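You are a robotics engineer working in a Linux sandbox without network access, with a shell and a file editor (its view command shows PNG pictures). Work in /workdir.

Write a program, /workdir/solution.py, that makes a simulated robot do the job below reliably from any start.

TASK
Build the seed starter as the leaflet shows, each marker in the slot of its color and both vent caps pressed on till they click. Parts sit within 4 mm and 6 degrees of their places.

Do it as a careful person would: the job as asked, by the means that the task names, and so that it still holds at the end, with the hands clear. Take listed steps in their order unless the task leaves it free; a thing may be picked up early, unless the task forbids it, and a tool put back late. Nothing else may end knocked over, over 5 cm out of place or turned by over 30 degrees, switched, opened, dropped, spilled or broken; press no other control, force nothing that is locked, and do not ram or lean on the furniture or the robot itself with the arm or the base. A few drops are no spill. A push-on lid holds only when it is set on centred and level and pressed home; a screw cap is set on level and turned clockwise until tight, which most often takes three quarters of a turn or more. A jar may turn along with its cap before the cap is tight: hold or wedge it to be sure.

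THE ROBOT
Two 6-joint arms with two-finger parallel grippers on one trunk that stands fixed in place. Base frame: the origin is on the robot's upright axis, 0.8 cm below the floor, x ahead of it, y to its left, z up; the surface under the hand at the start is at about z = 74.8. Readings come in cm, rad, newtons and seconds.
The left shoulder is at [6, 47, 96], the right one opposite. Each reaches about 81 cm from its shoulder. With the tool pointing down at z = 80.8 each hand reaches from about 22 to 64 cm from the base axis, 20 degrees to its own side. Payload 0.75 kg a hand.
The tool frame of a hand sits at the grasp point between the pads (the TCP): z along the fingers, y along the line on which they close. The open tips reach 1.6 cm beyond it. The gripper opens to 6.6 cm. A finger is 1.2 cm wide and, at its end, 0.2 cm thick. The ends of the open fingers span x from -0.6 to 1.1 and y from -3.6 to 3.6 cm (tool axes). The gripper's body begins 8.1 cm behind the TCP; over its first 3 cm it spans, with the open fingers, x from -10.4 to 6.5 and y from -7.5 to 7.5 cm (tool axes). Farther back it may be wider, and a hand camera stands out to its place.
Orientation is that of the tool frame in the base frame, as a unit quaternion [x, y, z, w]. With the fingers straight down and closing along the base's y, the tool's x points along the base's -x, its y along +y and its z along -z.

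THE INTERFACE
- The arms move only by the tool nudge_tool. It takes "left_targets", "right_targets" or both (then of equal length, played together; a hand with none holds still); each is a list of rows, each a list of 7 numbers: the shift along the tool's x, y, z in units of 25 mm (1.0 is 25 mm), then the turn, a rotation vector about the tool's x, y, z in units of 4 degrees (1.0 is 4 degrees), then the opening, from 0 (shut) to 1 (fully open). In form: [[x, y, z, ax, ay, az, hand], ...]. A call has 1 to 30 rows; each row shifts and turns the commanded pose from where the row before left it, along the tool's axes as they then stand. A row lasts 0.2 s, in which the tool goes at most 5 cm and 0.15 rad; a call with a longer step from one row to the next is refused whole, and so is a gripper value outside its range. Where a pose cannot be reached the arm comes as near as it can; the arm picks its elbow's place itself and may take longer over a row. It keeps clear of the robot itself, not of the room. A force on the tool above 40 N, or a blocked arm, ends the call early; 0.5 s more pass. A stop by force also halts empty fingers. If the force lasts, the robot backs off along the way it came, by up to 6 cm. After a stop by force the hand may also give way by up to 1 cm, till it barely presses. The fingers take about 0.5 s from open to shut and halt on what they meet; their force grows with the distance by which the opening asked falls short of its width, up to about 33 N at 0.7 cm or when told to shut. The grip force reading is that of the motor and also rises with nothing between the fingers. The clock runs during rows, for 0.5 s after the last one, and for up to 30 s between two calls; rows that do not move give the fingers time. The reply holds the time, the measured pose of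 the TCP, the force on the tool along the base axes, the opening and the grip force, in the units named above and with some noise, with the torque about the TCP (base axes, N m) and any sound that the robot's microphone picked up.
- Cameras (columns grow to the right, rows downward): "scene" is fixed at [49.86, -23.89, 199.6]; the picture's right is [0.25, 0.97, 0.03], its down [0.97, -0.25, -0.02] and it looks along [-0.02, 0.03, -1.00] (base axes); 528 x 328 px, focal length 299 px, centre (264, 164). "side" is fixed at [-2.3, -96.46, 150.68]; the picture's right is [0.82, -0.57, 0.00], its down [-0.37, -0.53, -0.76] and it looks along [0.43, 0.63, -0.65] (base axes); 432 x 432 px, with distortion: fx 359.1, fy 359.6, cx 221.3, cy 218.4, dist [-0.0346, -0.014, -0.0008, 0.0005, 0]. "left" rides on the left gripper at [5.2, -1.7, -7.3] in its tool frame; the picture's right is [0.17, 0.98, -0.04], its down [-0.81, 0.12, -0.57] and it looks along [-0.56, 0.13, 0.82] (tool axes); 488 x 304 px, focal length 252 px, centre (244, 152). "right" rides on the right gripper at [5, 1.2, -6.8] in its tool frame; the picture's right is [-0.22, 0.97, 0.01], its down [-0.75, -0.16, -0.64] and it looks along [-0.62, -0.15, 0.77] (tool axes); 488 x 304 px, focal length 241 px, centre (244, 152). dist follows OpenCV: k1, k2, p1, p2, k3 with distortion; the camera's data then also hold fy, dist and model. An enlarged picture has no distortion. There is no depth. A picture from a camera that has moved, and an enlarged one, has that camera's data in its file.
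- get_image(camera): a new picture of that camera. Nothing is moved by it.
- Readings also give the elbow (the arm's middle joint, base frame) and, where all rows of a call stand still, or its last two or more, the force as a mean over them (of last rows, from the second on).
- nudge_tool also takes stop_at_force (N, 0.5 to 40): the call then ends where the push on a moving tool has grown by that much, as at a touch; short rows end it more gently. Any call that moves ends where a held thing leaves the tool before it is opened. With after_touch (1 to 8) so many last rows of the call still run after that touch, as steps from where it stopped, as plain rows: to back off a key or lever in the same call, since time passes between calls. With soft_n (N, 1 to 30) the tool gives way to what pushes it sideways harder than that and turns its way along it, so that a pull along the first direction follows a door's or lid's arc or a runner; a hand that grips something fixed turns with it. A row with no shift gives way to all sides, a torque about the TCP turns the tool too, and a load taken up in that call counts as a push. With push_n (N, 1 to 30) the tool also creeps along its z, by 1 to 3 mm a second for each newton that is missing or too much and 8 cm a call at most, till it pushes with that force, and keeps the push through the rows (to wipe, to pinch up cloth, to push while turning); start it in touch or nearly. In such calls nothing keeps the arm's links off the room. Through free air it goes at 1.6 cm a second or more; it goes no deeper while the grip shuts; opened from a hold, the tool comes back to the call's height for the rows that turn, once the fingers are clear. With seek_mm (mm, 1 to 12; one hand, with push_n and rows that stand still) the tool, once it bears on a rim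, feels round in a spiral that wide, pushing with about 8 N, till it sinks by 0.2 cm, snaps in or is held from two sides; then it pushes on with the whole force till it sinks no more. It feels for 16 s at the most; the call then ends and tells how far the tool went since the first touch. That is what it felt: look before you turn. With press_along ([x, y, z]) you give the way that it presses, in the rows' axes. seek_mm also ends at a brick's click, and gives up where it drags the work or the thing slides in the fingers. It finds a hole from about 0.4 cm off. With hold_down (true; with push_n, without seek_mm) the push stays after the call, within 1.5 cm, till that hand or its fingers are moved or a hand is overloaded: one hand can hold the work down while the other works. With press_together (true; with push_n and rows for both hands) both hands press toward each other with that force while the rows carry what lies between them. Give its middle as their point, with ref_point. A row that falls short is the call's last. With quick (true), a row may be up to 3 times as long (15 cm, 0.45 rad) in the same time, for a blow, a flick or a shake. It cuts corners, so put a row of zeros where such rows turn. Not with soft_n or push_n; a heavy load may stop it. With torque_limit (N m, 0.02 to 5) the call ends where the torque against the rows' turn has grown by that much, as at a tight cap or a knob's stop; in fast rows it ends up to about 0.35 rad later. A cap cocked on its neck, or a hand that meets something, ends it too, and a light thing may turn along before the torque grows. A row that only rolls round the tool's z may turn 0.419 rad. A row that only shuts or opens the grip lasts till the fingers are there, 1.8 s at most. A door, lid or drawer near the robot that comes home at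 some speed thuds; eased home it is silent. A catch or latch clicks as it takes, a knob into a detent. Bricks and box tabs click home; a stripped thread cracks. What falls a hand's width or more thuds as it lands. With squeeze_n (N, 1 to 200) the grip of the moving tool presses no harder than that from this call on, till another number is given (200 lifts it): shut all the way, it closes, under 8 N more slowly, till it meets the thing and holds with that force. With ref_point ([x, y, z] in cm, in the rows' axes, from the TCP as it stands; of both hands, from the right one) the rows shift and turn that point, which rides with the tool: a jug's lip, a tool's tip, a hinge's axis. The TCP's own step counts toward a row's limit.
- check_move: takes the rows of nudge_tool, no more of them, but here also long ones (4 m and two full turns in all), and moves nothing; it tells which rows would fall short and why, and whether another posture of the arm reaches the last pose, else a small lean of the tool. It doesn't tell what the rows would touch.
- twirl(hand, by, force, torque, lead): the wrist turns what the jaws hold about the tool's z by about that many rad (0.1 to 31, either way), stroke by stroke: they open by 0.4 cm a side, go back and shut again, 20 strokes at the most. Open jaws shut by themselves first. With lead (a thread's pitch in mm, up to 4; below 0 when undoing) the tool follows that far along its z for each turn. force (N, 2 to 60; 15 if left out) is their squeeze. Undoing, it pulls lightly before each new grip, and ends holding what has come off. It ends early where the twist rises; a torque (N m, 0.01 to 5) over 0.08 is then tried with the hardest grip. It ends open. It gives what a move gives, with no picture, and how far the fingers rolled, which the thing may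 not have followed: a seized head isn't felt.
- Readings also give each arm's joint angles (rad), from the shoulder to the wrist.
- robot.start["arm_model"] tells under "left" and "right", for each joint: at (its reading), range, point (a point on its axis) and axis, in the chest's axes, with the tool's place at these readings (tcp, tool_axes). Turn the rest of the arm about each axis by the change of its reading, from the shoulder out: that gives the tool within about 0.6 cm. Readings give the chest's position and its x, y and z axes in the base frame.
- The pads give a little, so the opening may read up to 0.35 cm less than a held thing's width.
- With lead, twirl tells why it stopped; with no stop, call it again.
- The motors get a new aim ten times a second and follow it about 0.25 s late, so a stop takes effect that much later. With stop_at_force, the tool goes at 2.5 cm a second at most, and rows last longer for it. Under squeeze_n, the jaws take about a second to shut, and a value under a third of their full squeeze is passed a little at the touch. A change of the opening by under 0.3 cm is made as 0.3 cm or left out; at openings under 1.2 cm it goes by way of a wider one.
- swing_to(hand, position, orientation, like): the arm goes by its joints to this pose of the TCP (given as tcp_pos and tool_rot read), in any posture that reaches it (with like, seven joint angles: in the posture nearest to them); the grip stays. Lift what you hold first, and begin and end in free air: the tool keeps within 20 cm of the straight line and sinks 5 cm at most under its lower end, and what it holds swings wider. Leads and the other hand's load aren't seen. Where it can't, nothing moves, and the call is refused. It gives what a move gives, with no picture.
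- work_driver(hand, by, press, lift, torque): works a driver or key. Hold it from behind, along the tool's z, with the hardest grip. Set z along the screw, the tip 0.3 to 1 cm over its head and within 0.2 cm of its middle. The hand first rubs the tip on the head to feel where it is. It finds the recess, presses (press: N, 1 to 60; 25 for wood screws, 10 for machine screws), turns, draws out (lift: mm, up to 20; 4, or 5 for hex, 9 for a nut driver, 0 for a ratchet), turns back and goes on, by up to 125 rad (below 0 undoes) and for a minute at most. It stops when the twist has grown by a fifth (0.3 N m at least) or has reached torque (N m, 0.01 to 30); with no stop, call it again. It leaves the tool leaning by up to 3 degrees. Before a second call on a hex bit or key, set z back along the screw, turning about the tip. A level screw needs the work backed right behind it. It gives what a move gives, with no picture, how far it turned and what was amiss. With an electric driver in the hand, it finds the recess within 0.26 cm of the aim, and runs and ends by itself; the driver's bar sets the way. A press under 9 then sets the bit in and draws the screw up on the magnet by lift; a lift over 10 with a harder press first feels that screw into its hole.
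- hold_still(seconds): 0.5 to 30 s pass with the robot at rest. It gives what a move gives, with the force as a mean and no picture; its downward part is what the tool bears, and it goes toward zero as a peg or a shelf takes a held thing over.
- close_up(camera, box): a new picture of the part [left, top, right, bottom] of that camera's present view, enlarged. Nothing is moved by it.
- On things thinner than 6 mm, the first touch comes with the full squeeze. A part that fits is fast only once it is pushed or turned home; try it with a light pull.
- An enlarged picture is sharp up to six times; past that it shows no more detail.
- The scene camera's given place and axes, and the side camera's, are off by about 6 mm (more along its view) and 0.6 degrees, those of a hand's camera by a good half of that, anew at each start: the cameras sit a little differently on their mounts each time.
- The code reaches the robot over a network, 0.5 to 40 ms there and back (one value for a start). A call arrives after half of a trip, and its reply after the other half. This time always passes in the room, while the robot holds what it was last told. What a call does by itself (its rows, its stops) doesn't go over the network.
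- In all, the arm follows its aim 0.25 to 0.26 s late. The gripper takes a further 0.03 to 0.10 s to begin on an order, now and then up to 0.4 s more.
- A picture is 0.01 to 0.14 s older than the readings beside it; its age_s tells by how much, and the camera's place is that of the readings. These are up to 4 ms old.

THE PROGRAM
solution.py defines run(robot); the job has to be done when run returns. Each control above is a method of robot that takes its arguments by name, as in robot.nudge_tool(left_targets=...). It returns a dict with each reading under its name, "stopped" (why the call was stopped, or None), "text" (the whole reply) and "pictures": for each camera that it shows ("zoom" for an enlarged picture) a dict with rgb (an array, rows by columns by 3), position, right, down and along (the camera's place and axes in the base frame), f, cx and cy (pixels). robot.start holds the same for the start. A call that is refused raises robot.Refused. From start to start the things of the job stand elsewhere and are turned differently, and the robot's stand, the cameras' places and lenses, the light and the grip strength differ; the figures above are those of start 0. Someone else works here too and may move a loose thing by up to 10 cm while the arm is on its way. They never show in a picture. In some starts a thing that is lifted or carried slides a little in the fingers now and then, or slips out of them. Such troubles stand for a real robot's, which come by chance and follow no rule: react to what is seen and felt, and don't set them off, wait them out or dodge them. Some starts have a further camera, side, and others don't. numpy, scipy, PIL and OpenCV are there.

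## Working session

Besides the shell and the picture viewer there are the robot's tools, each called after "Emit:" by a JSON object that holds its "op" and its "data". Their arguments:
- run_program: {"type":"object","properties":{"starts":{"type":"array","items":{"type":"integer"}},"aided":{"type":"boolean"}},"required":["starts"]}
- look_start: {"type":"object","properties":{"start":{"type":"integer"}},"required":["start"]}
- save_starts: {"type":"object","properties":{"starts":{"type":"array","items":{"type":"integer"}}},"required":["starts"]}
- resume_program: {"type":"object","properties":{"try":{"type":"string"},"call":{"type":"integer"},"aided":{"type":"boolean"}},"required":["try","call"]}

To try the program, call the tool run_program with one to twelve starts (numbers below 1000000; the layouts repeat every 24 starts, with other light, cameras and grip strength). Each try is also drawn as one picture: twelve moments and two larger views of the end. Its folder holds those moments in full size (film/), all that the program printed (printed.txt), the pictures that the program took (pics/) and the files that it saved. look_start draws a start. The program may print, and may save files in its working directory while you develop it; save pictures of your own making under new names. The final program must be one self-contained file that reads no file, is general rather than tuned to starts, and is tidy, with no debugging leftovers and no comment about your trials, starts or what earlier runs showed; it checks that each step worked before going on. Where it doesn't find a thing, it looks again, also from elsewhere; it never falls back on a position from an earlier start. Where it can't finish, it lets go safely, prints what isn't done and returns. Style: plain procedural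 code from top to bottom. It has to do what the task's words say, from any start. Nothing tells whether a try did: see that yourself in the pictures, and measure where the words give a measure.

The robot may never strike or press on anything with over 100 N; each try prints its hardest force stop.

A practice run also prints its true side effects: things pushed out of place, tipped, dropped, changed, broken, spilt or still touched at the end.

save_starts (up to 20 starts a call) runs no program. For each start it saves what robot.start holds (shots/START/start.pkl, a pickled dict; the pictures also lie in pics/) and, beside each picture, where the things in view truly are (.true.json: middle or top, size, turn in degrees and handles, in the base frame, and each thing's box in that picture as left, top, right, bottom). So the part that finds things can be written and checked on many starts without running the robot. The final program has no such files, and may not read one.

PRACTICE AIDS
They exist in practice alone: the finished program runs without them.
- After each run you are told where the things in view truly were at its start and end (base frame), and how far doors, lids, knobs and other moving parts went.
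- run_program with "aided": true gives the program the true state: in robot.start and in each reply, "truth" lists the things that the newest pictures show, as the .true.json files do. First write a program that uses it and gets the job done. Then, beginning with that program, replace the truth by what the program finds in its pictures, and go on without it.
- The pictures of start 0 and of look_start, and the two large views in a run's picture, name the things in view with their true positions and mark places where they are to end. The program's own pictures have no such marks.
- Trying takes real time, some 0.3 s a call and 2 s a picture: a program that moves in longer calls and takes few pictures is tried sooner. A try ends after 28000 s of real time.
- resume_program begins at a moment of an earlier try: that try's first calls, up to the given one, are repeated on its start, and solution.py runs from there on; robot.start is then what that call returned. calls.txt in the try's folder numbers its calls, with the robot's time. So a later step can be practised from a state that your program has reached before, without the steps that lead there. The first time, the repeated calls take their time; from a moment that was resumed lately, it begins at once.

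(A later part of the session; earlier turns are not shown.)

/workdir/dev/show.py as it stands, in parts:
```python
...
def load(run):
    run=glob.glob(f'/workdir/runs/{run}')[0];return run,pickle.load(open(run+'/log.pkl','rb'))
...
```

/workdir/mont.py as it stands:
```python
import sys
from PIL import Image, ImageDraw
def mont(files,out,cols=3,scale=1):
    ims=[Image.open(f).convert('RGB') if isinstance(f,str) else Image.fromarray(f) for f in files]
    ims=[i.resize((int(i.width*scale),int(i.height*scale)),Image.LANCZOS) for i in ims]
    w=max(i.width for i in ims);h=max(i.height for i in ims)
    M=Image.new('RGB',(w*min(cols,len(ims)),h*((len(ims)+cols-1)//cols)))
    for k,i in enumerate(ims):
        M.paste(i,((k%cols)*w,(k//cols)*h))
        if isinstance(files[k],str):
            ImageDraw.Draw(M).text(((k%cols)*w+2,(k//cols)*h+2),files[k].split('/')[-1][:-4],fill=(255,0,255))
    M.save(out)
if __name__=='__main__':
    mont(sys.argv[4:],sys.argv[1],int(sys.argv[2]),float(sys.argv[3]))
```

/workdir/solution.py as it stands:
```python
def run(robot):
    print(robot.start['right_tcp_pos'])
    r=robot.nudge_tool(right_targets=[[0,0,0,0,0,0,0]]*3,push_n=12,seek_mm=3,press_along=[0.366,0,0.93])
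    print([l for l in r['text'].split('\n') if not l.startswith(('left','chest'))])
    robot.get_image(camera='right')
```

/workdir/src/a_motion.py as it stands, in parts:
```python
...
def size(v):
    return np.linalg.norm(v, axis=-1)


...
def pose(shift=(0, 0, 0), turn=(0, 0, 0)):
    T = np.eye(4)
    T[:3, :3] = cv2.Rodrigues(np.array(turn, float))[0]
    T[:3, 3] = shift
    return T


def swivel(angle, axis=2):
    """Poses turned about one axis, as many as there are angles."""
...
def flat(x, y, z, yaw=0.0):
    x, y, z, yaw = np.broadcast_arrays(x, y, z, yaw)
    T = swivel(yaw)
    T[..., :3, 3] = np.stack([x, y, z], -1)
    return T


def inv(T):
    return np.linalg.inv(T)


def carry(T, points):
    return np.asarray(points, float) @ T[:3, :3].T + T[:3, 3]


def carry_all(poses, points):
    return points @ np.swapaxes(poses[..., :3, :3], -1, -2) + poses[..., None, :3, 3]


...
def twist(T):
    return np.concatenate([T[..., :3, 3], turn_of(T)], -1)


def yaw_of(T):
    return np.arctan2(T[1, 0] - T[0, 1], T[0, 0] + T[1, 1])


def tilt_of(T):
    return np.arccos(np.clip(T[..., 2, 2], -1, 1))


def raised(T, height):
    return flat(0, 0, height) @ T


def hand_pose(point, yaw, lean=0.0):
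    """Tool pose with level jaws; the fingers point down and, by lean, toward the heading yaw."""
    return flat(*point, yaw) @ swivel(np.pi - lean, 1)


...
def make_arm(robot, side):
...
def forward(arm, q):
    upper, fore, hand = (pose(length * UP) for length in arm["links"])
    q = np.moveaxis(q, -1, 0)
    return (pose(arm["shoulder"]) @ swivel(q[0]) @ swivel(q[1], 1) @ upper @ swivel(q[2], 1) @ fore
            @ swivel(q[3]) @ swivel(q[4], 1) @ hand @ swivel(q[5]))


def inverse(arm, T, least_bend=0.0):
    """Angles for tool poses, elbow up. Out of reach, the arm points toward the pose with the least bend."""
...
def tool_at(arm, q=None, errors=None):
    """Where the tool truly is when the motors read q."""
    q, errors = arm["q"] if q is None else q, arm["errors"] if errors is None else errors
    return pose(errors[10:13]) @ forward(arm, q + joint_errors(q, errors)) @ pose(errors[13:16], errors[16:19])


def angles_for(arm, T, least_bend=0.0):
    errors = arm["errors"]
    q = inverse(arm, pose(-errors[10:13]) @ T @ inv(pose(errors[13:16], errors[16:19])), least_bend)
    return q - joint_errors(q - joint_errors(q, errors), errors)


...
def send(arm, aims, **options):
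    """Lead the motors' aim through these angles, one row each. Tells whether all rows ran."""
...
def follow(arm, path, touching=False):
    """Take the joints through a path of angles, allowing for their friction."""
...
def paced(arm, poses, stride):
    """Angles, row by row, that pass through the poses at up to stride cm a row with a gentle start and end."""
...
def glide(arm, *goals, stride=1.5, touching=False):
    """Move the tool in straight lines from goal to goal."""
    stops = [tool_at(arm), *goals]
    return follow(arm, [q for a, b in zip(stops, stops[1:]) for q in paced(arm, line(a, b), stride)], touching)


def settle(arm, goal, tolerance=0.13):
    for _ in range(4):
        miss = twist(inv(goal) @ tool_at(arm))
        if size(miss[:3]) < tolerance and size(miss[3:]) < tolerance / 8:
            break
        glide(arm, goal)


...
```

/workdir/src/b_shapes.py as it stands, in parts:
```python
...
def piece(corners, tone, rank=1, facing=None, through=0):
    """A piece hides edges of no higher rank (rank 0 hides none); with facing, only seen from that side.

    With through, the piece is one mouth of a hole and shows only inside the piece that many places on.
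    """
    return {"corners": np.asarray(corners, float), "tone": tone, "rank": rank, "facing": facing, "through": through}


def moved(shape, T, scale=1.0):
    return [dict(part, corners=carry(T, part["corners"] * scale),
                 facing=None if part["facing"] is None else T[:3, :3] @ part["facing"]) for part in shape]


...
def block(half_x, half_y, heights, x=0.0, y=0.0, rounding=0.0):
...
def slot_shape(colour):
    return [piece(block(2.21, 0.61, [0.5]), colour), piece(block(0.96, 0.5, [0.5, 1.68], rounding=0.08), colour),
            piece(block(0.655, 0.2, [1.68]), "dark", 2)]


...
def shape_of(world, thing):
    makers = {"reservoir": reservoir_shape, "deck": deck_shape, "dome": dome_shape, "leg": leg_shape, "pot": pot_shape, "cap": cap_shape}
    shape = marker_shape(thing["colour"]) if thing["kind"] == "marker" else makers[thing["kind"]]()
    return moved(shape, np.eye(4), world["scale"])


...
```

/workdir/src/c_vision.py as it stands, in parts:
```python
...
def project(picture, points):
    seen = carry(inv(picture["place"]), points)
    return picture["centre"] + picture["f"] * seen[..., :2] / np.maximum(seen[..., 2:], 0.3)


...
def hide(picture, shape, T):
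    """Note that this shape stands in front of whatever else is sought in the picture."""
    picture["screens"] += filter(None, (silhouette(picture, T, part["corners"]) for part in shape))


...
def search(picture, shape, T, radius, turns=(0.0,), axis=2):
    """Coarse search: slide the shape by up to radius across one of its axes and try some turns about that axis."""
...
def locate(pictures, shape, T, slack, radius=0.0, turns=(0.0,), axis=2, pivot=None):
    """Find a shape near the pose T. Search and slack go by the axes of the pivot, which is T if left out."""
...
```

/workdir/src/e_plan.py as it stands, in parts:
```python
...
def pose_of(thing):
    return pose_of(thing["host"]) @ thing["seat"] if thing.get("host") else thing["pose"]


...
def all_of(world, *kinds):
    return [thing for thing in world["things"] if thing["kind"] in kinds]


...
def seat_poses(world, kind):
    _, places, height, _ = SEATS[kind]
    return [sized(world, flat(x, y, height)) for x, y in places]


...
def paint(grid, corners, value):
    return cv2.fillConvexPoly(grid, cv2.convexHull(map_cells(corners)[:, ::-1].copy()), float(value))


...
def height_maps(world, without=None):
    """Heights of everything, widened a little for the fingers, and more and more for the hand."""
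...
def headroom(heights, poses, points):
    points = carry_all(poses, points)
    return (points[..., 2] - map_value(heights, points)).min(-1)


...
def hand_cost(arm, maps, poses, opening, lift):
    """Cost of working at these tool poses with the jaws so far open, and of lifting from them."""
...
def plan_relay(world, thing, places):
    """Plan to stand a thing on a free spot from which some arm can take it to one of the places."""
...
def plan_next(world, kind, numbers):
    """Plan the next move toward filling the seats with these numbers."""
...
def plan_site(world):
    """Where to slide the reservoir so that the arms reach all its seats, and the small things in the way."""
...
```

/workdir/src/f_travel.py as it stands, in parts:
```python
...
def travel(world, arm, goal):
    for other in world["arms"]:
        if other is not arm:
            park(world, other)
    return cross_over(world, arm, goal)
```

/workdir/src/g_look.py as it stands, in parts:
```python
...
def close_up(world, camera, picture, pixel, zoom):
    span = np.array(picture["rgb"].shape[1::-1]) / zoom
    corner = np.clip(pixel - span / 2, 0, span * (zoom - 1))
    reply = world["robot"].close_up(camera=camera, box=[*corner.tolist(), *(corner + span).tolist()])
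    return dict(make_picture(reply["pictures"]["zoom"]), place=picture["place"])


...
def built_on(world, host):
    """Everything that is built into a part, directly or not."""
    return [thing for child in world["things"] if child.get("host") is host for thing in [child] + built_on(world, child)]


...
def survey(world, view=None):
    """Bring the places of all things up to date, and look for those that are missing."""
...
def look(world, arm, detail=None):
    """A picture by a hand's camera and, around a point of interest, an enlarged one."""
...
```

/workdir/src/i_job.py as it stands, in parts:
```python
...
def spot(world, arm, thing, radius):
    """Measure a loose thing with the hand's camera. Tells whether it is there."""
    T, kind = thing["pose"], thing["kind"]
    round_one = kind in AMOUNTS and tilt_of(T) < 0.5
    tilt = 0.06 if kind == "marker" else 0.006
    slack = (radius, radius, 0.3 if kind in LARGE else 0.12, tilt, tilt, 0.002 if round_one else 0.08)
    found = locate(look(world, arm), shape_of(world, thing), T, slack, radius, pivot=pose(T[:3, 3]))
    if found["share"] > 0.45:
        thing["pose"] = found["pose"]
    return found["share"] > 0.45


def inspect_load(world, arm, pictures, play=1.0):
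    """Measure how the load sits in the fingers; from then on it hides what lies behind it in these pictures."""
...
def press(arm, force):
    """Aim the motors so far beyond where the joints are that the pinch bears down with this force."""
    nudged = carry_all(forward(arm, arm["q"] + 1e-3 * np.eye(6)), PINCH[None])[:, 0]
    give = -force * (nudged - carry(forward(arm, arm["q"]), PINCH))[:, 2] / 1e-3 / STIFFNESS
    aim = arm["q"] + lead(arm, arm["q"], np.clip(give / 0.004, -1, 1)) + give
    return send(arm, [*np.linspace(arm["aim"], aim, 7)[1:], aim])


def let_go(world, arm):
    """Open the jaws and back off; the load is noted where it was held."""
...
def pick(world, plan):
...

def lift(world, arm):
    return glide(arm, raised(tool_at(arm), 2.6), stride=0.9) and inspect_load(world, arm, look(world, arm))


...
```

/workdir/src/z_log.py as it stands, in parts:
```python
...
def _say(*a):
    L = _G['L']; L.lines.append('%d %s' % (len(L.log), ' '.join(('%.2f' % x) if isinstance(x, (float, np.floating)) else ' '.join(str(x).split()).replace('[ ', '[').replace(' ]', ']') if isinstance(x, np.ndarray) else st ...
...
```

View /workdir/pics/a.png

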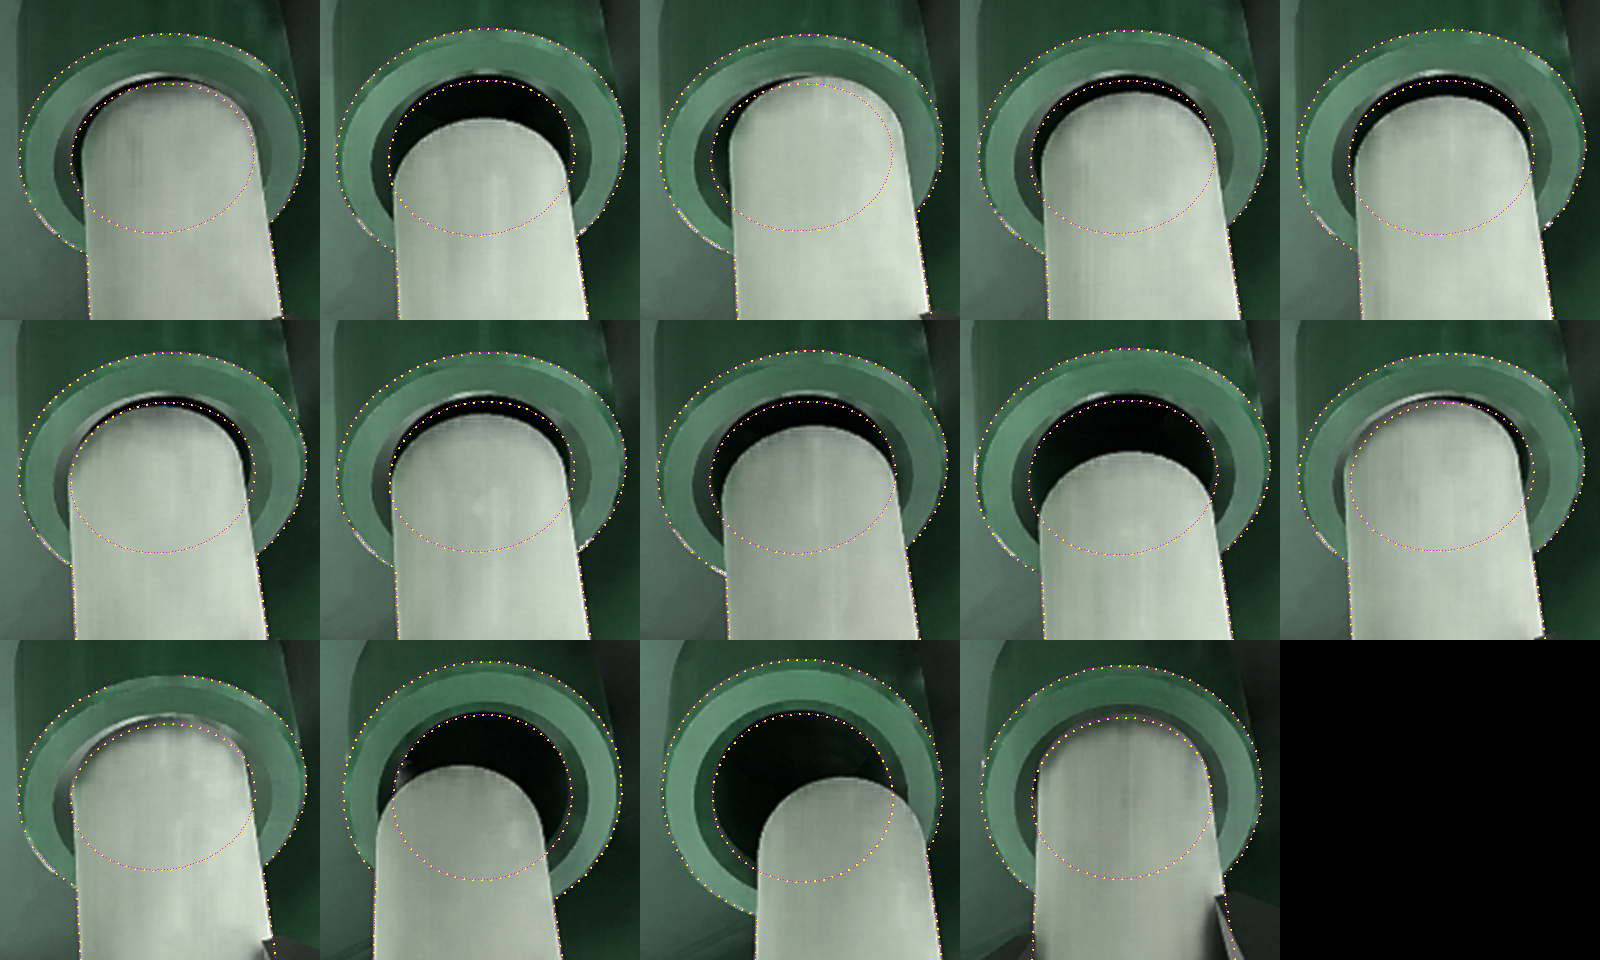

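Emit:
{"op": "resume_program", "data": {"try": "017_start0", "call": 98}}

```text
start 0: the program ran to its end; ended at 154 s after 2 calls; force stops 0; side effects: ss leg0 is still touched; picture: runs/018_start0/film.png
truly, at the start (base frame, cm): water reservoir middle [50.7, -18.1, 76.4], turned 83.0 degrees; deck leg middle [49.6, -38.1, 77.5], turned 176.0 degrees; deck leg middle [30.3, -63.7, 77.5], turned -38.0 degrees; deck leg middle [20.7, -38.3, 77.5], turned -16.0 degrees; deck leg middle [32.1, -26.0, 77.5], turned -179.0 degrees; pot deck middle [66.4, 16.3, 76.2], turned -112.0 degrees; sown pot middle [30.2, -6.6, 78.0], turned 16.0 degrees; tomato marker middle [27.5, -47.6, 78.5], turned -90.0 degrees; sown pot middle [51.8, 29.6, 78.0], turned 41.0 degrees; squash marker middle [27.4, -34.6, 78.5], turned -90.0 degrees; sown pot middle [38.5, 0.7, 78.0], turned 3.0 degrees; basil marker middle [27.2, -56.2, 78.5], turned -90.0 degrees; sown pot middle [29.8, -17.4, 78.0], turned -32.0 degrees; carrot marker middle [27.5, -39.0, 78.5], turned -90.0 degrees; sown pot middle [43.5, 18.4, 78.0], turned 70.0 degrees; radish marker middle [27.2, -51.9, 78.5], turned -90.0 degrees
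truly, at the end (base frame, cm): water reservoir middle [50.5, -18.2, 76.4], turned 83.0 degrees; deck leg middle [55.6, -7.6, 77.9], turned -114.0 degrees; deck leg middle [30.3, -63.7, 77.5], turned -38.0 degrees; deck leg middle [20.7, -38.3, 77.5], turned -16.0 degrees; deck leg middle [32.1, -26.0, 77.5], turned -179.0 degrees; pot deck middle [66.4, 16.3, 76.2], turned -112.0 degrees; sown pot middle [30.2, -6.6, 78.0], turned 16.0 degrees; tomato marker middle [27.5, -47.6, 78.5], turned -90.0 degrees; sown pot middle [51.8, 29.6, 78.0], turned 41.0 degrees; squash marker middle [27.4, -34.6, 78.5], turned -90.0 degrees; sown pot middle [38.5, 0.7, 78.0], turned 3.0 degrees; basil marker middle [27.2, -56.2, 78.5], turned -90.0 degrees; sown pot middle [29.8, -17.4, 78.0], turned -32.0 degrees; carrot marker middle [27.5, -39.0, 78.5], turned -90.0 degrees; sown pot middle [43.5, 18.4, 78.0], turned 70.0 degrees; radish marker middle [27.2, -51.9, 78.5], turned -90.0 degrees
[55.8, -7.83, 80.72]
['clock: 153.5', 'right_tcp_pos: [55.56, -7.9, 78.96]', 'right_tool_rot: [-0.321, 0.928, 0.063, 0.18]', 'right_force: [-2.3, -2.1, 2.5]', 'right_mean force: [0.58, 0.27, 8.27]', 'right_ft_torque: [-0.01, -0.11, 0.04]', 'right_width: 1.32', 'right_finger_force: 21.5', 'right_joint angles: [0.667, 0.946, 0.0, 1.009, 0.003, 0.803, -0.003]', 'right_elbow: [27.8, -29.82, 108.7]', "right joints allow a turn about the tool's z of: [2.967, -2.967]", 'the right tool went since the first touch: [-0.28, -0.12, -1.72]', 'stopped in row 3 (right hand): it sank and bears again, or is held from two sides; the commanded pose is now the measured one']
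```

```bash
cd /workdir && cat src/a_motion.py > solution.py && cat >> solution.py <<'E'
import pickle
def run(robot):
    a=make_arm(robot,'right');T0=forward(a,a['q']);out=[]
    for y,z,yaw,lean in itertools.product((-20,-38,-47,-62),(77,80),np.arange(-3,4)*np.pi/4,(0,.4)):
        yaw=yaw+np.arctan2(y+47,22)
        P=[T0,hand_pose((36,y,90),yaw/2,0)]+[hand_pose((x,y,z),yaw,lean) for x in np.arange(36,12,-1.)]
        rows=[[*(twist(inv(A)@B)[:3]/2.5).tolist(),*(np.degrees(twist(inv(A)@B)[3:])/4).tolist(),.5] for A,B in zip(P,P[1:])]
        try:t=robot.check_move(right_targets=rows)['text']
        except robot.Refused as e:t='REF'+str(e)
        out.append((y,z,yaw,lean,P[1:],t))
    pickle.dump(out,open('o.pkl','wb'))
    print(out[20][-1][:700])
E
```

```text
(no output)
```

Emit:
{"op": "resume_program", "data": {"try": "012_start0", "call": 3}}

```text
start 0: the program ran to its end; ended at 10 s after 112 calls; force stops 0; side effects: none; picture: runs/019_start0/film.png
truly, at the start (base frame, cm): water reservoir middle [50.7, -18.1, 76.4], turned 83.0 degrees; deck leg middle [49.6, -38.1, 77.5], turned 176.0 degrees; deck leg middle [30.3, -63.7, 77.5], turned -38.0 degrees; deck leg middle [20.7, -38.3, 77.5], turned -16.0 degrees; deck leg middle [32.1, -26.0, 77.5], turned -179.0 degrees; pot deck middle [66.4, 16.3, 76.2], turned -112.0 degrees; sown pot middle [30.2, -6.6, 78.0], turned 16.0 degrees; tomato marker middle [27.5, -47.6, 78.5], turned -90.0 degrees; sown pot middle [51.8, 29.6, 78.0], turned 41.0 degrees; squash marker middle [27.4, -34.6, 78.5], turned -90.0 degrees; sown pot middle [38.5, 0.7, 78.0], turned 3.0 degrees; basil marker middle [27.2, -56.2, 78.5], turned -90.0 degrees; sown pot middle [29.8, -17.4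, 78.0], turned -32.0 degrees; carrot marker middle [27.5, -39.0, 78.5], turned -90.0 degrees; sown pot middle [43.5, 18.4, 78.0], turned 70.0 degrees; radish marker middle [27.2, -51.9, 78.5], turned -90.0 degrees
truly, at the end (base frame, cm): water reservoir middle [50.7, -18.1, 76.4], turned 83.0 degrees; deck leg middle [49.6, -38.1, 77.5], turned 176.0 degrees; deck leg middle [30.3, -63.7, 77.5], turned -38.0 degrees; deck leg middle [20.7, -38.3, 77.5], turned -16.0 degrees; deck leg middle [32.1, -26.0, 77.5], turned -179.0 degrees; pot deck middle [66.4, 16.3, 76.2], turned -112.0 degrees; sown pot middle [30.2, -6.6, 78.0], turned 16.0 degrees; tomato marker middle [27.5, -47.6, 78.5], turned -90.0 degrees; sown pot middle [51.8, 29.6, 78.0], turned 41.0 degrees; squash marker middle [27.4, -34.6, 78.5], turned -90.0 degrees; sown pot middle [38.5, 0.7, 78.0], turned 3.0 degrees; basil marker middle [27.2, -56.2, 78.5], turned -90.0 degrees; sown pot middle [29.8, -17.4, 78.0], turned -32.0 degrees; carrot marker middle [27.5, -39.0, 78.5], turned -90.0 degrees; sown pot middle [43.5, 18.4, 78.0], turned 70.0 degrees; radish marker middle [27.2, -51.9, 78.5], turned -90.0 degrees
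right hand would fall short: row 17, 18, 19, 20, 21, 22, 23, 24, 25 (row 17: the arm would meet the robot's body; short by 1.3 cm and 0.0 rad; no clear posture reaches the last pose from here)
```

```bash
cd /workdir && python3 - <<'E'
import pickle,re,numpy as np
O=pickle.load(open('runs/019_start0/o.pkl','rb'))
from collections import defaultdict
D=defaultdict(list)
for y,z,yaw,lean,P,t in O:
    m=re.search(r"\(row (\d+): ([^;]*); short by ([\d.]+)",t)
    D[y,z,lean].append('%4d:%4s'%(np.degrees(yaw),'-' if not m else '%d%s'%(38-int(m[1]),'' if 'body' in m[2] else '?')))
for k,v in D.items():print(k,' '.join(v))
E
```

```text
(-20, 77, 0)  -84:  22  -39:  22    5:  19   50:  22   95:  22  140:  22  185:  19
(-20, 77, 0.4)  -84:  24  -39:  24    5:  25   50: 27?   95:  23  140:  20  185:  17
(-20, 80, 0)  -84:  22  -39:  21    5:  18   50:  21   95:  22  140:  21  185:  18
(-20, 80, 0.4)  -84:  22  -39:  23    5:  21   50:  23   95:  21  140:  20  185:  17
(-38, 77, 0) -112:  23  -67:  23  -22:  21   22:  21   67:  23  112:  23  157:  21
(-38, 77, 0.4) -112:  22  -67:  25  -22:  24   22: 36?   67:  25  112:  22  157:  19
(-38, 80, 0) -112:  22  -67:  22  -22:  20   22:  20   67:  22  112:  22  157:  20
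(-38, 80, 0.4) -112:  21  -67:  23  -22:  23   22: 29?   67:  23  112:  22  157:  19
(-47, 77, 0) -135:  24  -90:  23  -45:  22    0:  22   45:  22   90:  23  135:  23
(-47, 77, 0.4) -135:  21  -90:  24  -45:  25    0:  25   45:  25   90:  24  135:  21
(-47, 80, 0) -135:  23  -90:  23  -45:  22    0:  21   45:  22   90:  23  135:  22
(-47, 80, 0.4) -135:  21  -90:  23  -45:  24    0:  25   45:  24   90:  23  135:  21
(-62, 77, 0) -169:  20 -124:  23  -79:  23  -34:  16   10:  20   55:  23  100:  23
(-62, 77, 0.4) -169:  18 -124:  22  -79:  24  -34: 36?   10:  22   55:  23  100:   -
(-62, 80, 0) -169:  19 -124:  22  -79:  13  -34:  16   10:  19   55:  22  100:  18
(-62, 80, 0.4) -169:  18 -124:  21  -79:  23  -34: 27?   10:  22   55:  21  100:  13
```

```bash
cd /workdir && ./ed <<'E'
ed('b','''    return [piece(lathe((1.15, 1.74)), "bright"), piece(lathe((0.74, 1.74)), "dark", 2)]''',
'''    return [piece(lathe((1.15, 1.74)), "bright"), piece(lathe((0.76, 1.65)), "dark", 2)]''',
('def finger_shape','def socket_shape'),'''def finger_shape(width, length=5.6):
    tip = np.array([(x, width / 2 + y, 1.6) for x in (-0.2, 0.82) for y in (0.045, 0.22)])
    taper = np.array([(x, y, -1) for x in (-0.4, 0.17) for y in (0.119, 0.53)])
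    return [piece(np.vstack([tip, tip + length * taper]) * [1, side, 1], "dark") for side in (1, -1)]


''',
'''def lathe(''','''def above(shape, level):
    return [dict(part, corners=np.maximum(part["corners"], [-np.inf, -np.inf, level])) for part in shape]


def lathe(''')
ed('e',('# For each kind of part, in','PINCH ='),'''# For each kind of part, in the leaflet's order: what takes it, where, at what height, and how deep it goes in.
SEATS = {
    "leg": ("reservoir", SOCKETS, 0.3, 1.5), "deck": ("reservoir", [(0, 0)], 4.3, 1.2),
    "pot": ("deck", HOLES, -4.28, 4.78), "marker": ("deck", SLOTS, 0.5, 1.18),
    "dome": ("deck", [(0, 0)], 0.5, 0.6), "cap": ("dome", RINGS, 7.25, 0.8),
}
APPROACH = {kind: (5.6 if kind == "dome" else seat[3]) + 2 for kind, seat in SEATS.items()}
''',
'''HOVER = pose(-4.5 * UP)''','''HOVER = pose(-4.5 * UP)
KNUCKLES = np.array([(0, 2.3, -9), (0, -2.3, -9)])''',
('def grips_for','def map_cells'),'''def symmetries(kind):
    return swivel(np.arange(24) * np.pi / 12 if kind in ("leg", "pot", "cap") else np.array([0, np.pi]))


def grips_for(world, kind):
    """Ways to hold a part. Each lists tool poses in the part's frame that are alike by the part's symmetry."""
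    crosswise = np.pi / 2
    holds = {  # where the pads pinch, turn of the hand, width between the pads, drawback
        "leg": [((0, 0, 3.25), 0, 1.4, 0)], "pot": [((0, 0, 5.7), 0, 5.0, 0)], "cap": [((0, 0, 1.0), 0, 3.2, 0)],
        "marker": [((0, 0, 4.6), 0, 0.3, 0)],
        "deck": [((0, 0, 1.7), 0, 0.8, 0), ((0, 0, 1.7), crosswise, 5.0, 0.6)],
        "dome": [((0, 0, 8.4), 0, 1.5, 0), ((0, 0, 8.4), crosswise, 4.3, 0.5)],
        "reservoir": [((x, 9.1, 1.9), 0, 0.8, abs(x) / 25) for x in (-9, -4.5, 0, 4.5, 9)]
        + [((12.6, y, 1.9), crosswise, 0.8, abs(y) / 25) for y in (-6.5, 0, 6.5)],
    }[kind]
    best_view = {"leg": 0.3, "marker": 0.2, "cap": 0.2}.get(kind, 0.1)
    grips = []
    for (point, yaw, width, drawback), lean in itertools.product(holds, LEANS):
        grip = hand_pose(np.multiply(point, world["scale"]), yaw, lean) @ pose(-PINCH)
        blind = kind in ("leg", "marker") and lean < 0
        grips.append({"poses": symmetries(kind) @ grip, "width": width * world["scale"],
                      "cost": drawback + blind + (6 if kind == "marker" else 2.5) * (lean - best_view) ** 2})
    return grips


''',
'''def strain(arm, poses):''','''def trunk_room(poses):
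    """How far the hand is above the margin that the robot keeps around its trunk."""
    knuckles = carry_all(poses, KNUCKLES)
    return np.where(knuckles[..., 0] < 22.6, knuckles[..., 2] - 92, np.inf).min(-1)


def strain(arm, poses):''',
'np.where(room.min(-1) < 0, np.inf, cost)','np.where((room.min(-1) < 0) | (trunk_room(poses) < 0), np.inf, cost)',
'SEATS[thing["kind"]][3] + 2','APPROACH[thing["kind"]]','SEATS[kind][3] + 2)\n        plans','APPROACH[kind])\n        plans',
'raised(seat, depth + 2)','raised(seat, APPROACH[kind])','for kind, (host, _, _, depth) in SEATS','for kind, (host, *_) in SEATS',
('    taken, left = grips','def free_spots'),'''    return {"cost": total[a, g], "thing": thing, "arm": world["arms"][a], "grip": grips[g]["poses"][start[a, g].argmin()],
            "width": grips[g]["width"], "place": place}


''')
ed('f','''        floor = min((way[:, 2, 3] - headroom(heights, way, points)).max() + 2, world["table"] + 36)''',
'''        spare = np.minimum(headroom(heights, way, points), trunk_room(way))
        floor = min((way[:, 2, 3] - spare).max() + 2, world["table"] + 36)''')
ed('g','hide(picture, finger_shape(arm["width"]), tool_at(arm))','hide(picture, finger_shape(arm["width"], 7.5), tool_at(arm))',
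'''        for child in built_on(world, thing):
            hide(view, shape_of(world, child), pose_of(child))
''','''        hide_built(world, view, thing)
''',
'''def forget(''','''def showing(world, thing):
    """The shape of what shows of a part that is in its seat."""
    sunk = SEATS[thing["kind"]][3] if thing["kind"] in ("leg", "pot", "marker") else 0
    return above(shape_of(world, thing), sunk * world["scale"])


def hide_built(world, picture, host):
    for thing in built_on(world, host):
        hide(picture, showing(world, thing), pose_of(thing))


def forget(''',
'''def mount_camera''','''def look_down(world, arm, point):
    """An enlarged picture by the scene camera around a point at which this arm works."""
    scene = world["scene"]
    picture = close_up(world, "scene", scene, project(scene, point), len(scene["rgb"]) * size(point - scene["place"][:3, 3]) / scene["f"] / 36)
    elbow = pose(arm["shoulder"]) @ swivel(arm["q"][0]) @ swivel(arm["q"][1], 1) @ pose(arm["links"][0] * UP)
    hide(picture, [piece(block(3.5, 3.5, [-arm["links"][0], 4]), None)], elbow)
    hide(picture, [piece(block(3.5, 3.5, [-4, arm["links"][1] + 4]), None)], elbow @ swivel(arm["q"][2], 1))
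    hide(picture, [piece(HAND_BODY, None)] + finger_shape(arm["width"], 7.5), tool_at(arm))
    return picture


def mount_camera''')
E
python3 - <<'E'
s=open('/workdir/src/i_job.py').read()
head=s[:s.index('def lift(')]
head=head.replace('''    found = locate(look(world, arm), shape_of(world, thing), T, slack, radius, pivot=pose(T[:3, 3]))''','''    shape = showing(world, thing) if kind == "marker" and tilt_of(T) < 0.5 else shape_of(world, thing)
    found = locate(look(world, arm), shape, T, slack, radius, pivot=pose(T[:3, 3]))''')
open('/workdir/src/i_job.py','w').write(head+'''def holding(arm):
    if arm["load"] and arm["width"] < 0.4 * arm["gauge"]:
        arm["load"] = None
    return arm["load"] is not None


def best_turn(world, arm, T, lift):
    """Among the poses that are like T for the load, the one to which this arm can best bring it as it is held."""
    options = T @ symmetries(arm["load"]["kind"])
    poses = options @ inv(arm["hold"])
    cost = hand_cost(arm, height_maps(world), poses, arm["width"] + 0.9, lift).clip(0, 20) + strain(arm, poses).clip(0, 20)
    return options[(cost + size(angles_for(arm, poses)[:, 3:]) / 50).argmin()]


def set_down(world, arm, T):
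    """Stand the load on the table."""
    T = best_turn(world, arm, T, 3)
    if not (travel(world, arm, raised(T, 1.5) @ inv(arm["hold"])) and inspect_load(world, arm, look(world, arm))):
        return False
    settle(arm, raised(T, 1) @ inv(arm["hold"]), 0.2)
    glide(arm, raised(T, -0.2) @ inv(arm["hold"]), stride=0.6, touching=True)
    let_go(world, arm)["pose"] = T
    return True


def mouth_shape(world, thing):
    makers = {"leg": socket_shape, "pot": hole_shape, "cap": ring_shape}
    shape = slot_shape(thing["colour"]) if thing["kind"] == "marker" else makers[thing["kind"]]()
    return moved(shape, flat(0, 0, -SEATS[thing["kind"]][2] * world["scale"]), world["scale"])


def seat_from_hand(world, arm, host, seat):
    """Measure a small load and its seat with the hand's camera. Gives the seat's pose as this arm sees it."""
    thing, T = arm["load"], pose_of(host)
    pictures = look(world, arm, carry(T @ seat, (SEATS[thing["kind"]][3] + 0.8) * UP))
    if not inspect_load(world, arm, pictures):
        return None
    for picture in pictures:
        hide_built(world, picture, host)
    found = locate(pictures[:1], shape_of(world, host), T, (1, 1, 0.2, 0.008, 0.008, 0.03), 1.5, pivot=T @ pose(seat[:3, 3]))
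    if found["share"] < 0.4:
        return None
    put(host, flat(*found["pose"][:2, 3], T[2, 3], yaw_of(found["pose"])))
    return locate(pictures[1:], mouth_shape(world, thing), found["pose"] @ seat, (0.06, 0.06, 0.01, 0.001, 0.001, 0.001))["pose"]


def seat_from_above(world, arm, host, seat):
    """Measure a large load, which hides its seat from the hand, with the help of the scene camera."""
    if not inspect_load(world, arm, look(world, arm)):
        return None
    held, shape = tool_at(arm) @ arm["hold"], shape_of(world, arm["load"])
    picture = look_down(world, arm, held[:3, 3])
    found = locate([picture], shape, held, (0.3, 0.3, 0.01, 0.001, 0.001, 0.02), 0.6)
    seen = found["pose"] if found["share"] > 0.4 else held
    hide(picture, shape, seen)
    locate([picture], shape_of(world, host), pose_of(host), (0.3, 0.3, 0.01, 0.001, 0.001, 0.02))
    return held @ inv(seen) @ pose_of(host) @ seat


def gap_to(arm, target):
    return (tool_at(arm) @ arm["hold"] - target)[2, 3]


def feel_in(arm, force):
    """Push down and feel around until the load sinks into its seat."""
    send(arm, [arm["aim"]] * 3, push_n=force, seek_mm=3, press_along=(-tool_at(arm)[2, :3]).tolist())


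def lower_into(arm, target, depth):
    """Lower the load into its seat, feeling for the way in if it lands on the rim."""
    home = target @ inv(arm["hold"])
    settle(arm, raised(home, depth + 0.6), 0.1)
    for level in (depth - 0.55, *np.arange(depth - 1.6, 0.4, -1.3), -0.3):
        glide(arm, raised(home, level), stride=0.6, touching=True)
        _say('   down', level, twist(inv(target) @ tool_at(arm) @ arm["hold"]), arm["force"].round())
        if gap_to(arm, target) > max(level, 0) + 0.28:
            feel_in(arm, 10)
            _say('   felt', twist(inv(target) @ tool_at(arm) @ arm["hold"]), arm["force"].round())
            break
    return gap_to(arm, target) < 0.3


def place(world, arm, number):
    thing, kind = arm["load"], arm["load"]["kind"]
    host = all_of(world, SEATS[kind][0])[0]
    seat = inv(pose_of(host)) @ best_turn(world, arm, pose_of(host) @ seat_poses(world, kind)[number], APPROACH[kind])
    target, depth = pose_of(host) @ seat, SEATS[kind][3] * world["scale"]
    back = pose((0 if kind in LARGE else -1) * UP)
    if not travel(world, arm, raised(target, APPROACH[kind] - 0.8) @ inv(arm["hold"]) @ back):
        return False
    for _ in range(3):
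        before = target @ inv(arm["hold"])
        target = (seat_from_above if kind in LARGE else seat_from_hand)(world, arm, host, seat)
        if target is None:
            return False
        if size(twist(inv(before) @ target @ inv(arm["hold"])) * [1, 1, 1, 12, 12, 12]) < 0.6:
            break
        settle(arm, raised(target, APPROACH[kind] - 0.8) @ inv(arm["hold"]) @ back, 0.25)
    if not lower_into(arm, target, depth):
        return False
    if kind == "cap":
        for force in (15, 22, 30):
            press(arm, force)
            _say('   pressed', twist(inv(target) @ tool_at(arm) @ arm["hold"]), arm["force"].round())
    let_go(world, arm)
    locate(look(world, arm, target[:3, 3] + depth * UP), showing(world, thing), target, (0.1, 0.1, 1, 0.05, 0.05, 0.01))
    thing.update(host=host, seat=seat, number=number)
    return True


def open_seats(world, kind):
    return [number for number in range(len(SEATS[kind][1])) if number not in [thing["number"] for thing in all_of(world, kind) if thing.get("host")]]


def carry_out(world, plan):
    arm = plan["arm"]
    if not (pick(world, plan) and glide(arm, raised(tool_at(arm), 2.6), stride=0.9) and inspect_load(world, arm, look(world, arm))):
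        return False
    return set_down(world, arm, plan["place"]) if plan["number"] is None else place(world, arm, plan["number"])


def slide(world, plan):
    """Draw the reservoir over the table by its rim."""
    arm = plan["arm"]
    if not pick(world, plan):
        return False
    follow(arm, paced(arm, np.array([tool_at(arm), *(raised(plan["way"][1:], 0.25) @ inv(arm["hold"]))]), 0.9), touching=True)
    _say('   slid', twist(inv(plan["way"][-1]) @ tool_at(arm) @ arm["hold"]), arm["force"].round())
    glide(arm, raised(tool_at(arm), -0.3), touching=True)
    let_go(world, arm)
    return True


def bring_within_reach(world):
    """Slide the reservoir to where the arms reach all its seats, clearing the way first."""
    plan = plan_site(world)
    if plan:
        for T in plan["way"]:
            paint(world["reserved"], carry(T, block(15, 11.5, [0])), 1)
        for thing in plan["blocking"]:
            relay = plan_relay(world, thing, [raised(plan["way"][-1], 8)])
            if not (np.isfinite(relay["cost"]) and carry_out(world, relay)):
                return False
        slide(world, plan)
    return True


def fill_seats(world, kind):
    survey(world)
    while open_seats(world, kind):
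        plan = plan_next(world, kind, open_seats(world, kind))
        if not (plan and carry_out(world, plan)):
            return False
    return True


''')
E
./ed <<'E'
ed('y','    fill_seats(world, "leg")\n','    bring_within_reach(world) and all(fill_seats(world, kind) for kind in SEATS) and survey(world)\n')
E
./mk
```

```text
(no output)
```

Emit:
{"op": "run_program", "data": {"starts": [0,1,2]}}

```text
start 0: the program ran to its end; ended at 275 s after 180 calls; force stops 0; side effects: ss leg2 is still touched; picture: runs/020_start0/film.png
truly, at the start (base frame, cm): water reservoir middle [50.7, -18.1, 76.4], turned 83.0 degrees; deck leg middle [49.6, -38.1, 77.5], turned 176.0 degrees; deck leg middle [30.3, -63.7, 77.5], turned -38.0 degrees; deck leg middle [20.7, -38.3, 77.5], turned -16.0 degrees; deck leg middle [32.1, -26.0, 77.5], turned -179.0 degrees; pot deck middle [66.4, 16.3, 76.2], turned -112.0 degrees; sown pot middle [30.2, -6.6, 78.0], turned 16.0 degrees; tomato marker middle [27.5, -47.6, 78.5], turned -90.0 degrees; sown pot middle [51.8, 29.6, 78.0], turned 41.0 degrees; squash marker middle [27.4, -34.6, 78.5], turned -90.0 degrees; sown pot middle [38.5, 0.7, 78.0], turned 3.0 degrees; basil marker middle [27.2, -56.2, 78.5], turned -90.0 degrees; sown pot middle [29.8, -17.4, 78.0], turned -32.0 degrees; carrot marker middle [27.5, -39.0, 78.5], turned -90.0 degrees; sown pot middle [43.5, 18.4, 78.0], turned 70.0 degrees; radish marker middle [27.2, -51.9, 78.5], turned -90.0 degrees
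truly, at the end (base frame, cm): water reservoir middle [38.8, -8.0, 76.4], turned 82.0 degrees; deck leg middle [49.6, -38.1, 77.5], turned 176.0 degrees; deck leg middle [30.3, -63.7, 77.5], turned -38.0 degrees; deck leg middle [44.2, 2.6, 78.5], turned -115.0 degrees; deck leg middle [32.1, -26.0, 77.5], turned -179.0 degrees; pot deck middle [66.4, 16.3, 76.2], turned -112.0 degrees; sown pot middle [67.6, -16.2, 78.0], turned -104.0 degrees; tomato marker middle [27.5, -47.6, 78.5], turned -90.0 degrees; sown pot middle [51.8, 29.6, 78.0], turned 41.0 degrees; squash marker middle [27.4, -34.6, 78.5], turned -90.0 degrees; sown pot middle [46.8, 10.8, 78.0], turned 15.0 degrees; basil marker middle [27.2, -56.2, 78.5], turned -90.0 degrees; sown pot middle [61.7, -40.3, 78.0], turned -78.0 degrees; carrot marker middle [27.5, -39.0, 78.5], turned -90.0 degrees; sown pot middle [43.5, 18.4, 78.0], turned 70.0 degrees; radish marker middle [27.2, -51.9, 78.5], turned -90.0 degrees

start 1: the program ran to its end; ended at 268 s after 166 calls; force stops 0; side effects: ss leg0 is still touched; picture: runs/020_start1/film.png
truly, at the start (base frame, cm): water reservoir middle [55.4, -1.9, 75.2], turned 21.0 degrees; deck leg middle [45.5, -17.0, 76.2], turned -149.0 degrees; deck leg middle [38.4, -14.7, 76.2], turned -141.0 degrees; deck leg middle [39.0, -39.8, 76.2], turned -147.0 degrees; deck leg middle [38.0, -32.1, 76.2], turned -177.0 degrees; pot deck middle [64.5, 32.2, 75.0], turned -69.0 degrees; sown pot middle [33.6, 25.9, 76.7], turned 4.0 degrees; tomato marker middle [44.8, -36.7, 77.2], turned -69.0 degrees; sown pot middle [47.1, 26.7, 76.7], turned -57.0 degrees; squash marker middle [40.5, -25.6, 77.2], turned -69.0 degrees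; sown pot middle [29.0, 38.0, 76.7], turned -142.0 degrees; basil marker middle [47.4, -44.2, 77.2], turned -69.0 degrees; sown pot middle [48.4, 17.0, 76.7], turned 171.0 degrees; carrot marker middle [41.9, -29.3, 77.2], turned -69.0 degrees; sown pot middle [36.5, 14.7, 76.7], turned -12.0 degrees; radish marker middle [45.9, -40.5, 77.2], turned -69.0 degrees
truly, at the end (base frame, cm): water reservoir middle [45.4, -4.3, 75.2], turned 20.0 degrees; deck leg middle [56.5, -3.2, 78.1], turned -55.0 degrees; deck leg middle [50.1, -18.5, 76.2], turned -140.0 degrees; deck leg middle [39.0, -39.8, 76.2], turned -147.0 degrees; deck leg middle [53.8, 2.4, 76.6], turned -81.0 degrees; pot deck middle [64.5, 32.2, 75.0], turned -69.0 degrees; sown pot middle [33.6, 25.9, 76.7], turned 4.0 degrees; tomato marker middle [44.8, -36.7, 77.2], turned -69.0 degrees; sown pot middle [47.1, 26.7, 76.7], turned -57.0 degrees; squash marker middle [40.5, -25.6, 77.2], turned -69.0 degrees; sown pot middle [29.0, 38.0, 76.7], turned -142.0 degrees; basil marker middle [47.4, -44.2, 77.2], turned -69.0 degrees; sown pot middle [48.4, 17.0, 76.7], turned 171.0 degrees; carrot marker middle [41.9, -29.3, 77.2], turned -69.0 degrees; sown pot middle [36.5, 14.7, 76.7], turned -12.0 degrees; radish marker middle [45.9, -40.5, 77.2], turned -69.0 degrees

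start 2: the program ran to its end; ended at 189 s after 117 calls; force stops 0; side effects: ss base is still touched; ss leg2 is still touched; picture: runs/020_start2/film.png
truly, at the start (base frame, cm): water reservoir middle [44.3, -9.4, 76.0], turned -110.0 degrees; deck leg middle [37.9, -52.7, 77.0], turned 111.0 degrees; deck leg middle [31.4, -1.4, 77.0], turned -83.0 degrees; deck leg middle [26.9, -25.6, 77.0], turned -137.0 degrees; deck leg middle [35.9, -26.1, 77.0], turned -24.0 degrees; pot deck middle [66.0, 20.7, 75.8], turned 1.0 degrees; sown pot middle [40.2, 8.8, 77.5], turned -101.0 degrees; tomato marker middle [32.7, -42.6, 78.0], turned -105.0 degrees; sown pot middle [35.1, 30.2, 77.5], turned 158.0 degrees; squash marker middle [35.7, -31.3, 78.0], turned -105.0 degrees; sown pot middle [31.7, 17.2, 77.5], turned -30.0 degrees; basil marker middle [30.5, -50.0, 78.0], turned -105.0 degrees; sown pot middle [61.4, -16.8, 77.5], turned 52.0 degrees; carrot marker middle [34.7, -35.0, 78.0], turned -105.0 degrees; sown pot middle [31.3, 6.8, 77.5], turned 161.0 degrees; radish marker middle [31.5, -46.3, 78.0], turned -103.0 degrees
truly, at the end (base frame, cm): water reservoir middle [43.7, -8.9, 76.0], turned -103.0 degrees; deck leg middle [37.9, -52.7, 77.0], turned 111.0 degrees; deck leg middle [31.4, -1.4, 77.0], turned -83.0 degrees; deck leg middle [48.8, -0.4, 78.5], turned 111.0 degrees; deck leg middle [35.9, -26.1, 77.0], turned -24.0 degrees; pot deck middle [66.0, 20.7, 75.8], turned 1.0 degrees; sown pot middle [40.2, 8.8, 77.5], turned -101.0 degrees; tomato marker middle [32.7, -42.6, 78.0], turned -105.0 degrees; sown pot middle [35.1, 30.2, 77.5], turned 158.0 degrees; squash marker middle [35.7, -31.3, 78.0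], turned -105.0 degrees; sown pot middle [31.7, 17.2, 77.5], turned -30.0 degrees; basil marker middle [30.5, -50.0, 78.0], turned -105.0 degrees; sown pot middle [61.4, -16.8, 77.5], turned 52.0 degrees; carrot marker middle [34.7, -35.0, 78.0], turned -105.0 degrees; sown pot middle [31.3, 6.8, 77.5], turned 161.0 degrees; radish marker middle [31.5, -46.3, 78.0], turned -103.0 degrees
```

```bash
cd /workdir && for s in 0 1 2; do echo == $s; grep -A40 -m1 'slid ' runs/020_start$s/trace.txt | grep -v spot | cut -c1-150 | tail -22; done; sed -n '/CAL/,$p' runs/020_start2/trace.txt | head -3
```

```text
== 0
141    slid [-0.32 -0.16 0.06 0.01 0. -0.01] [-4. -6. 0.]
145  slide ok
158 SURVEY 22
158 PICK leg right [21. -38.] lean 0.38 w 1.44 to 2
169  picked width 1.32
171     fit#52 inspect_load 0.93 42 [0.02 0.01 0.01] [0.6 -0.1 -0.1]
174     fit#53 inspect_load 0.86 101 [0.02 -0.04 0.04] [0. 0.5 -0.3]
174     fit#54 seat_from_hand 0.91 80 [-0.09 -0.22 0.11] [-0.3 0.1 0.6]
174     fit#55 seat_from_hand 0.68 64 [-0.01 -0.02 -0.] [0. -0. 0.]
179    down 0.99 [-0.07 0.11 1.52 0.01 0.01 0.] [-2. -2. 6.]
180   TEXT the right tool went since the first touch: [-0.11, -0.1, -1.01] | stopped in row 3 (right hand): it sank and bears again, or is held from t
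180    felt [0.02 0.01 0.52 0.01 0.01 -0.] [0. -0. 8.]
180  place FAILED
180 END real 243 cpu 30
== 1
121 PICK leg right [38. -32.] lean 0.62 w 1.33 to 3
130  picked width 1.20
132     fit#48 inspect_load 0.97 39 [-0.01 -0.02 0.02] [-1.4 -0.7 -0.3]
135     fit#49 inspect_load 0.94 102 [-0.05 0.06 0.04] [1.4 1.5 -0.4]
135     fit#50 seat_from_hand 0.82 100 [0.15 0.03 0.28] [0.1 0.2 0.2]
135     fit#51 seat_from_hand 0.90 57 [0.01 -0.02 0.] [-0. -0. -0.]
139    down 0.88 [0.12 -0.15 1.44 -0.01 -0.01 0.] [-3. -3. 9.]
140   TEXT the right tool went since the first touch: [-0.23, -0.26, -1.44] | stopped in row 3 (right hand): it sank and bears again, or is held from 
140    felt [-0.11 0.13 -0.01 -0.01 -0.01 0.] [-5. -5. 9.]
145     fit#52 place 0.79 81 [-0.05 0.09 -0.01] [-3.2 -3.2 -0.]
145  place ok
145 PICK leg right [46. -17.] lean 0.50 w 1.33 to 2
155  picked width 1.20
157     fit#55 inspect_load 0.74 28 [0.04 -0.08 0.02] [-1.2 -0.2 -0.1]
160     fit#56 inspect_load 0.91 88 [-0. 0.01 -0.] [0.3 0.1 0.2]
160     fit#57 seat_from_hand 0.83 106 [-0.36 0. 0.27] [-0.3 0.1 -0.6]
160     fit#58 seat_from_hand 0.79 59 [0.04 -0.05 -0.] [0. 0. 0.]
165    down 0.88 [0.38 -0.12 1.36 -0. -0.01 0.] [0. -0. 4.]
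166   TEXT the right tool went since the first touch: [0.15, 0.28, -0.06]
166    felt [0.78 -0.49 1.28 -0.03 -0.02 -0.01] [1. 0. 10.]
166  place FAILED
166 END real 248 cpu 30
== 2
78    slid [0.94 0.81 0.2 -0. -0. -0.03] [7. 6. 0.]
82  slide ok
94 SURVEY 22
94 PICK leg right [27. -25.] lean 0.50 w 1.30 to 1
102  picked width 0.92
104     fit#40 inspect_load 0.68 21 [-0.32 -0.14 -0.12] [-1.1 3.6 -0.6]
107     fit#41 inspect_load 0.90 88 [0.21 -0.18 0.24] [-1.2 -5.9 -1.2]
107     fit#42 seat_from_hand 0.90 55 [-0.24 -0.11 0.04] [0.1 0. -0.5]
107     fit#43 seat_from_hand 0.92 48 [-0.07 0.05 0.] [0. -0. 0.]
111     fit#44 inspect_load 0.87 86 [-0.04 0.04 -0.03] [2.4 2.3 -0.4]
111     fit#45 seat_from_hand 0.88 128 [0.06 -0.01 0.09] [0. -0.1 0.2]
111     fit#46 seat_from_hand 0.79 70 [-0.05 0.06 0.] [-0. -0. -0.]
114     fit#47 inspect_load 0.88 85 [-0. 0. 0.01] [0.9 1.2 -0.1]
114     fit#48 seat_from_hand 0.89 75 [-0.04 0. 0.08] [-0.1 -0.2 0.1]
114     fit#49 seat_from_hand 0.80 60 [-0.06 0.03 -0.] [0. -0. -0.]
116    down 0.84 [-0.29 0.18 1.47 0.01 0.01 -0.] [-3. -4. 6.]
117   TEXT the right tool went since the first touch: [-0.01, 0.01, -0.65]
117    felt [-0.31 0.17 0.8 0.01 0.02 0.] [-2. -2. 10.]
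117  place FAILED
117 END real 185 cpu 28
68 CAL table 74.15 scale 0.9274 prior 6.82 res [1 2 2 3 2 2 1 1 1 2 5 3 3 3 3 3]
68 PICK reservoir right [44. -9.] lean 0.13 w 0.74 to None
70     fit#36 spot 0.89 173 [-0.12 -0.14 0.14] [-0. 0.1 -0.1]
```

```bash
cd /workdir && cat > dev/j3.py <<'E'
from dims import *
np.set_printoptions(precision=1,linewidth=220)
D=pickle.load(open('/workdir/runs/015_start0/log.pkl','rb'));N=D['notes']
class R:start=D['start']
a=make_arm(R,'right');q0=inverse(a,N[0][2]);print(q0)
for tag in('x','y','ry'):
    Q=np.array([np.delete(D['log'][x[0]-1]['r']['right_joint angles'],2) for x in N if x[1]==tag]);C=np.array([inverse(a,x[2]) for x in N if x[1]==tag])
    print(tag)
    for j in range(6):
        if np.ptp(C[:,j])>.003:print(' j',j+1,'cmd %.1f'%(1000*(C[-1,j]-C[0,j])),(1000*(Q[:,j]-Q[0,j])).round().astype(int))
E
cd dev; python3 j3.py; python3 show.py 020_2 39 40 41z 47z 020_1 56z 020_0 53z
```

```text
[ 0.8  0.7  1.2 -0.   1.1  0.4]
x
 j 1 cmd -4.4 [ 0 -2  0 -2 -2  0 -2  0 -2 -2 -4 -4 -4 -4 -5 -4 -5 -5]
 j 2 cmd 6.3 [ 0  2  3  0  5  3  3  5  7  5  7  5  7  9  7 10  9 10]
 j 3 cmd -10.9 [ 0 -2 -4 -2 -6 -2  0 -6 -6 -4 -4 -2 -2 -2 -4 -6 -7 -6]
 j 5 cmd 4.5 [ 0  2  0  2  2  0 -3  2  0 -1 -3 -1 -3 -5 -3 -5 -1 -3]
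 j 6 cmd -4.8 [ 0 -2  0 -2 -2 -2 -2  0 -2 -2 -4 -4 -4 -4 -5 -4 -5 -5]
y
 j 1 cmd 4.0 [0 2 2 2 2 2 2 2 3 2 2 3 2 2 0 5 3 3]
 j 2 cmd 7.0 [ 0 -2  0  2  2  4  4  4  4  4  5  4  9  7  9 11  9 12]
 j 3 cmd -12.2 [ 0  5  2  2  0  2  0  2 -2 -2 -2  0 -3 -2 -3 -7 -5 -7]
 j 5 cmd 5.3 [ 0 -3 -1 -1 -1 -3 -3 -3 -1 -3 -3 -3 -3 -5 -3 -3 -3 -5]
 j 6 cmd 3.9 [0 2 2 2 2 4 2 2 4 2 2 4 2 4 2 5 4 5]
ry
 j 1 cmd -7.0 [ 0 -2  0  0  0  0 -3  0 -2 -2 -2 -3 -2 -2  0 -2  0 -5 -5 -5 -7 -5 -5 -5]
 j 2 cmd 9.6 [ 0  2  0  4  2  2  5  2  5  5  7 11  7  7  9  7 11 12 12 14 14 16 16 16]
 j 3 cmd -17.8 [  0  -2   0  -3   0   2  -3  -2  -7  -3  -7 -10  -7  -5  -9  -2  -9  -9 -12 -10  -9  -9 -14 -16]
 j 4 cmd 19.9 [ 0  0  0  0  0  0  4  4  4  4  4  9  9  9  9  9  9 12 12 14 14 16 18 18]
 j 5 cmd 23.3 [ 0  0 -2  0 -4 -4  0  2  3  0  0  7  7  5  7  2  5  7  9  5  3 10 12 12]
 j 6 cmd -14.8 [  0  -2   0   0   0   2  -4  -2  -2  -2  -2  -5  -4  -5  -4  -4  -4  -9 -11  -9 -11 -11 -12 -12]
```

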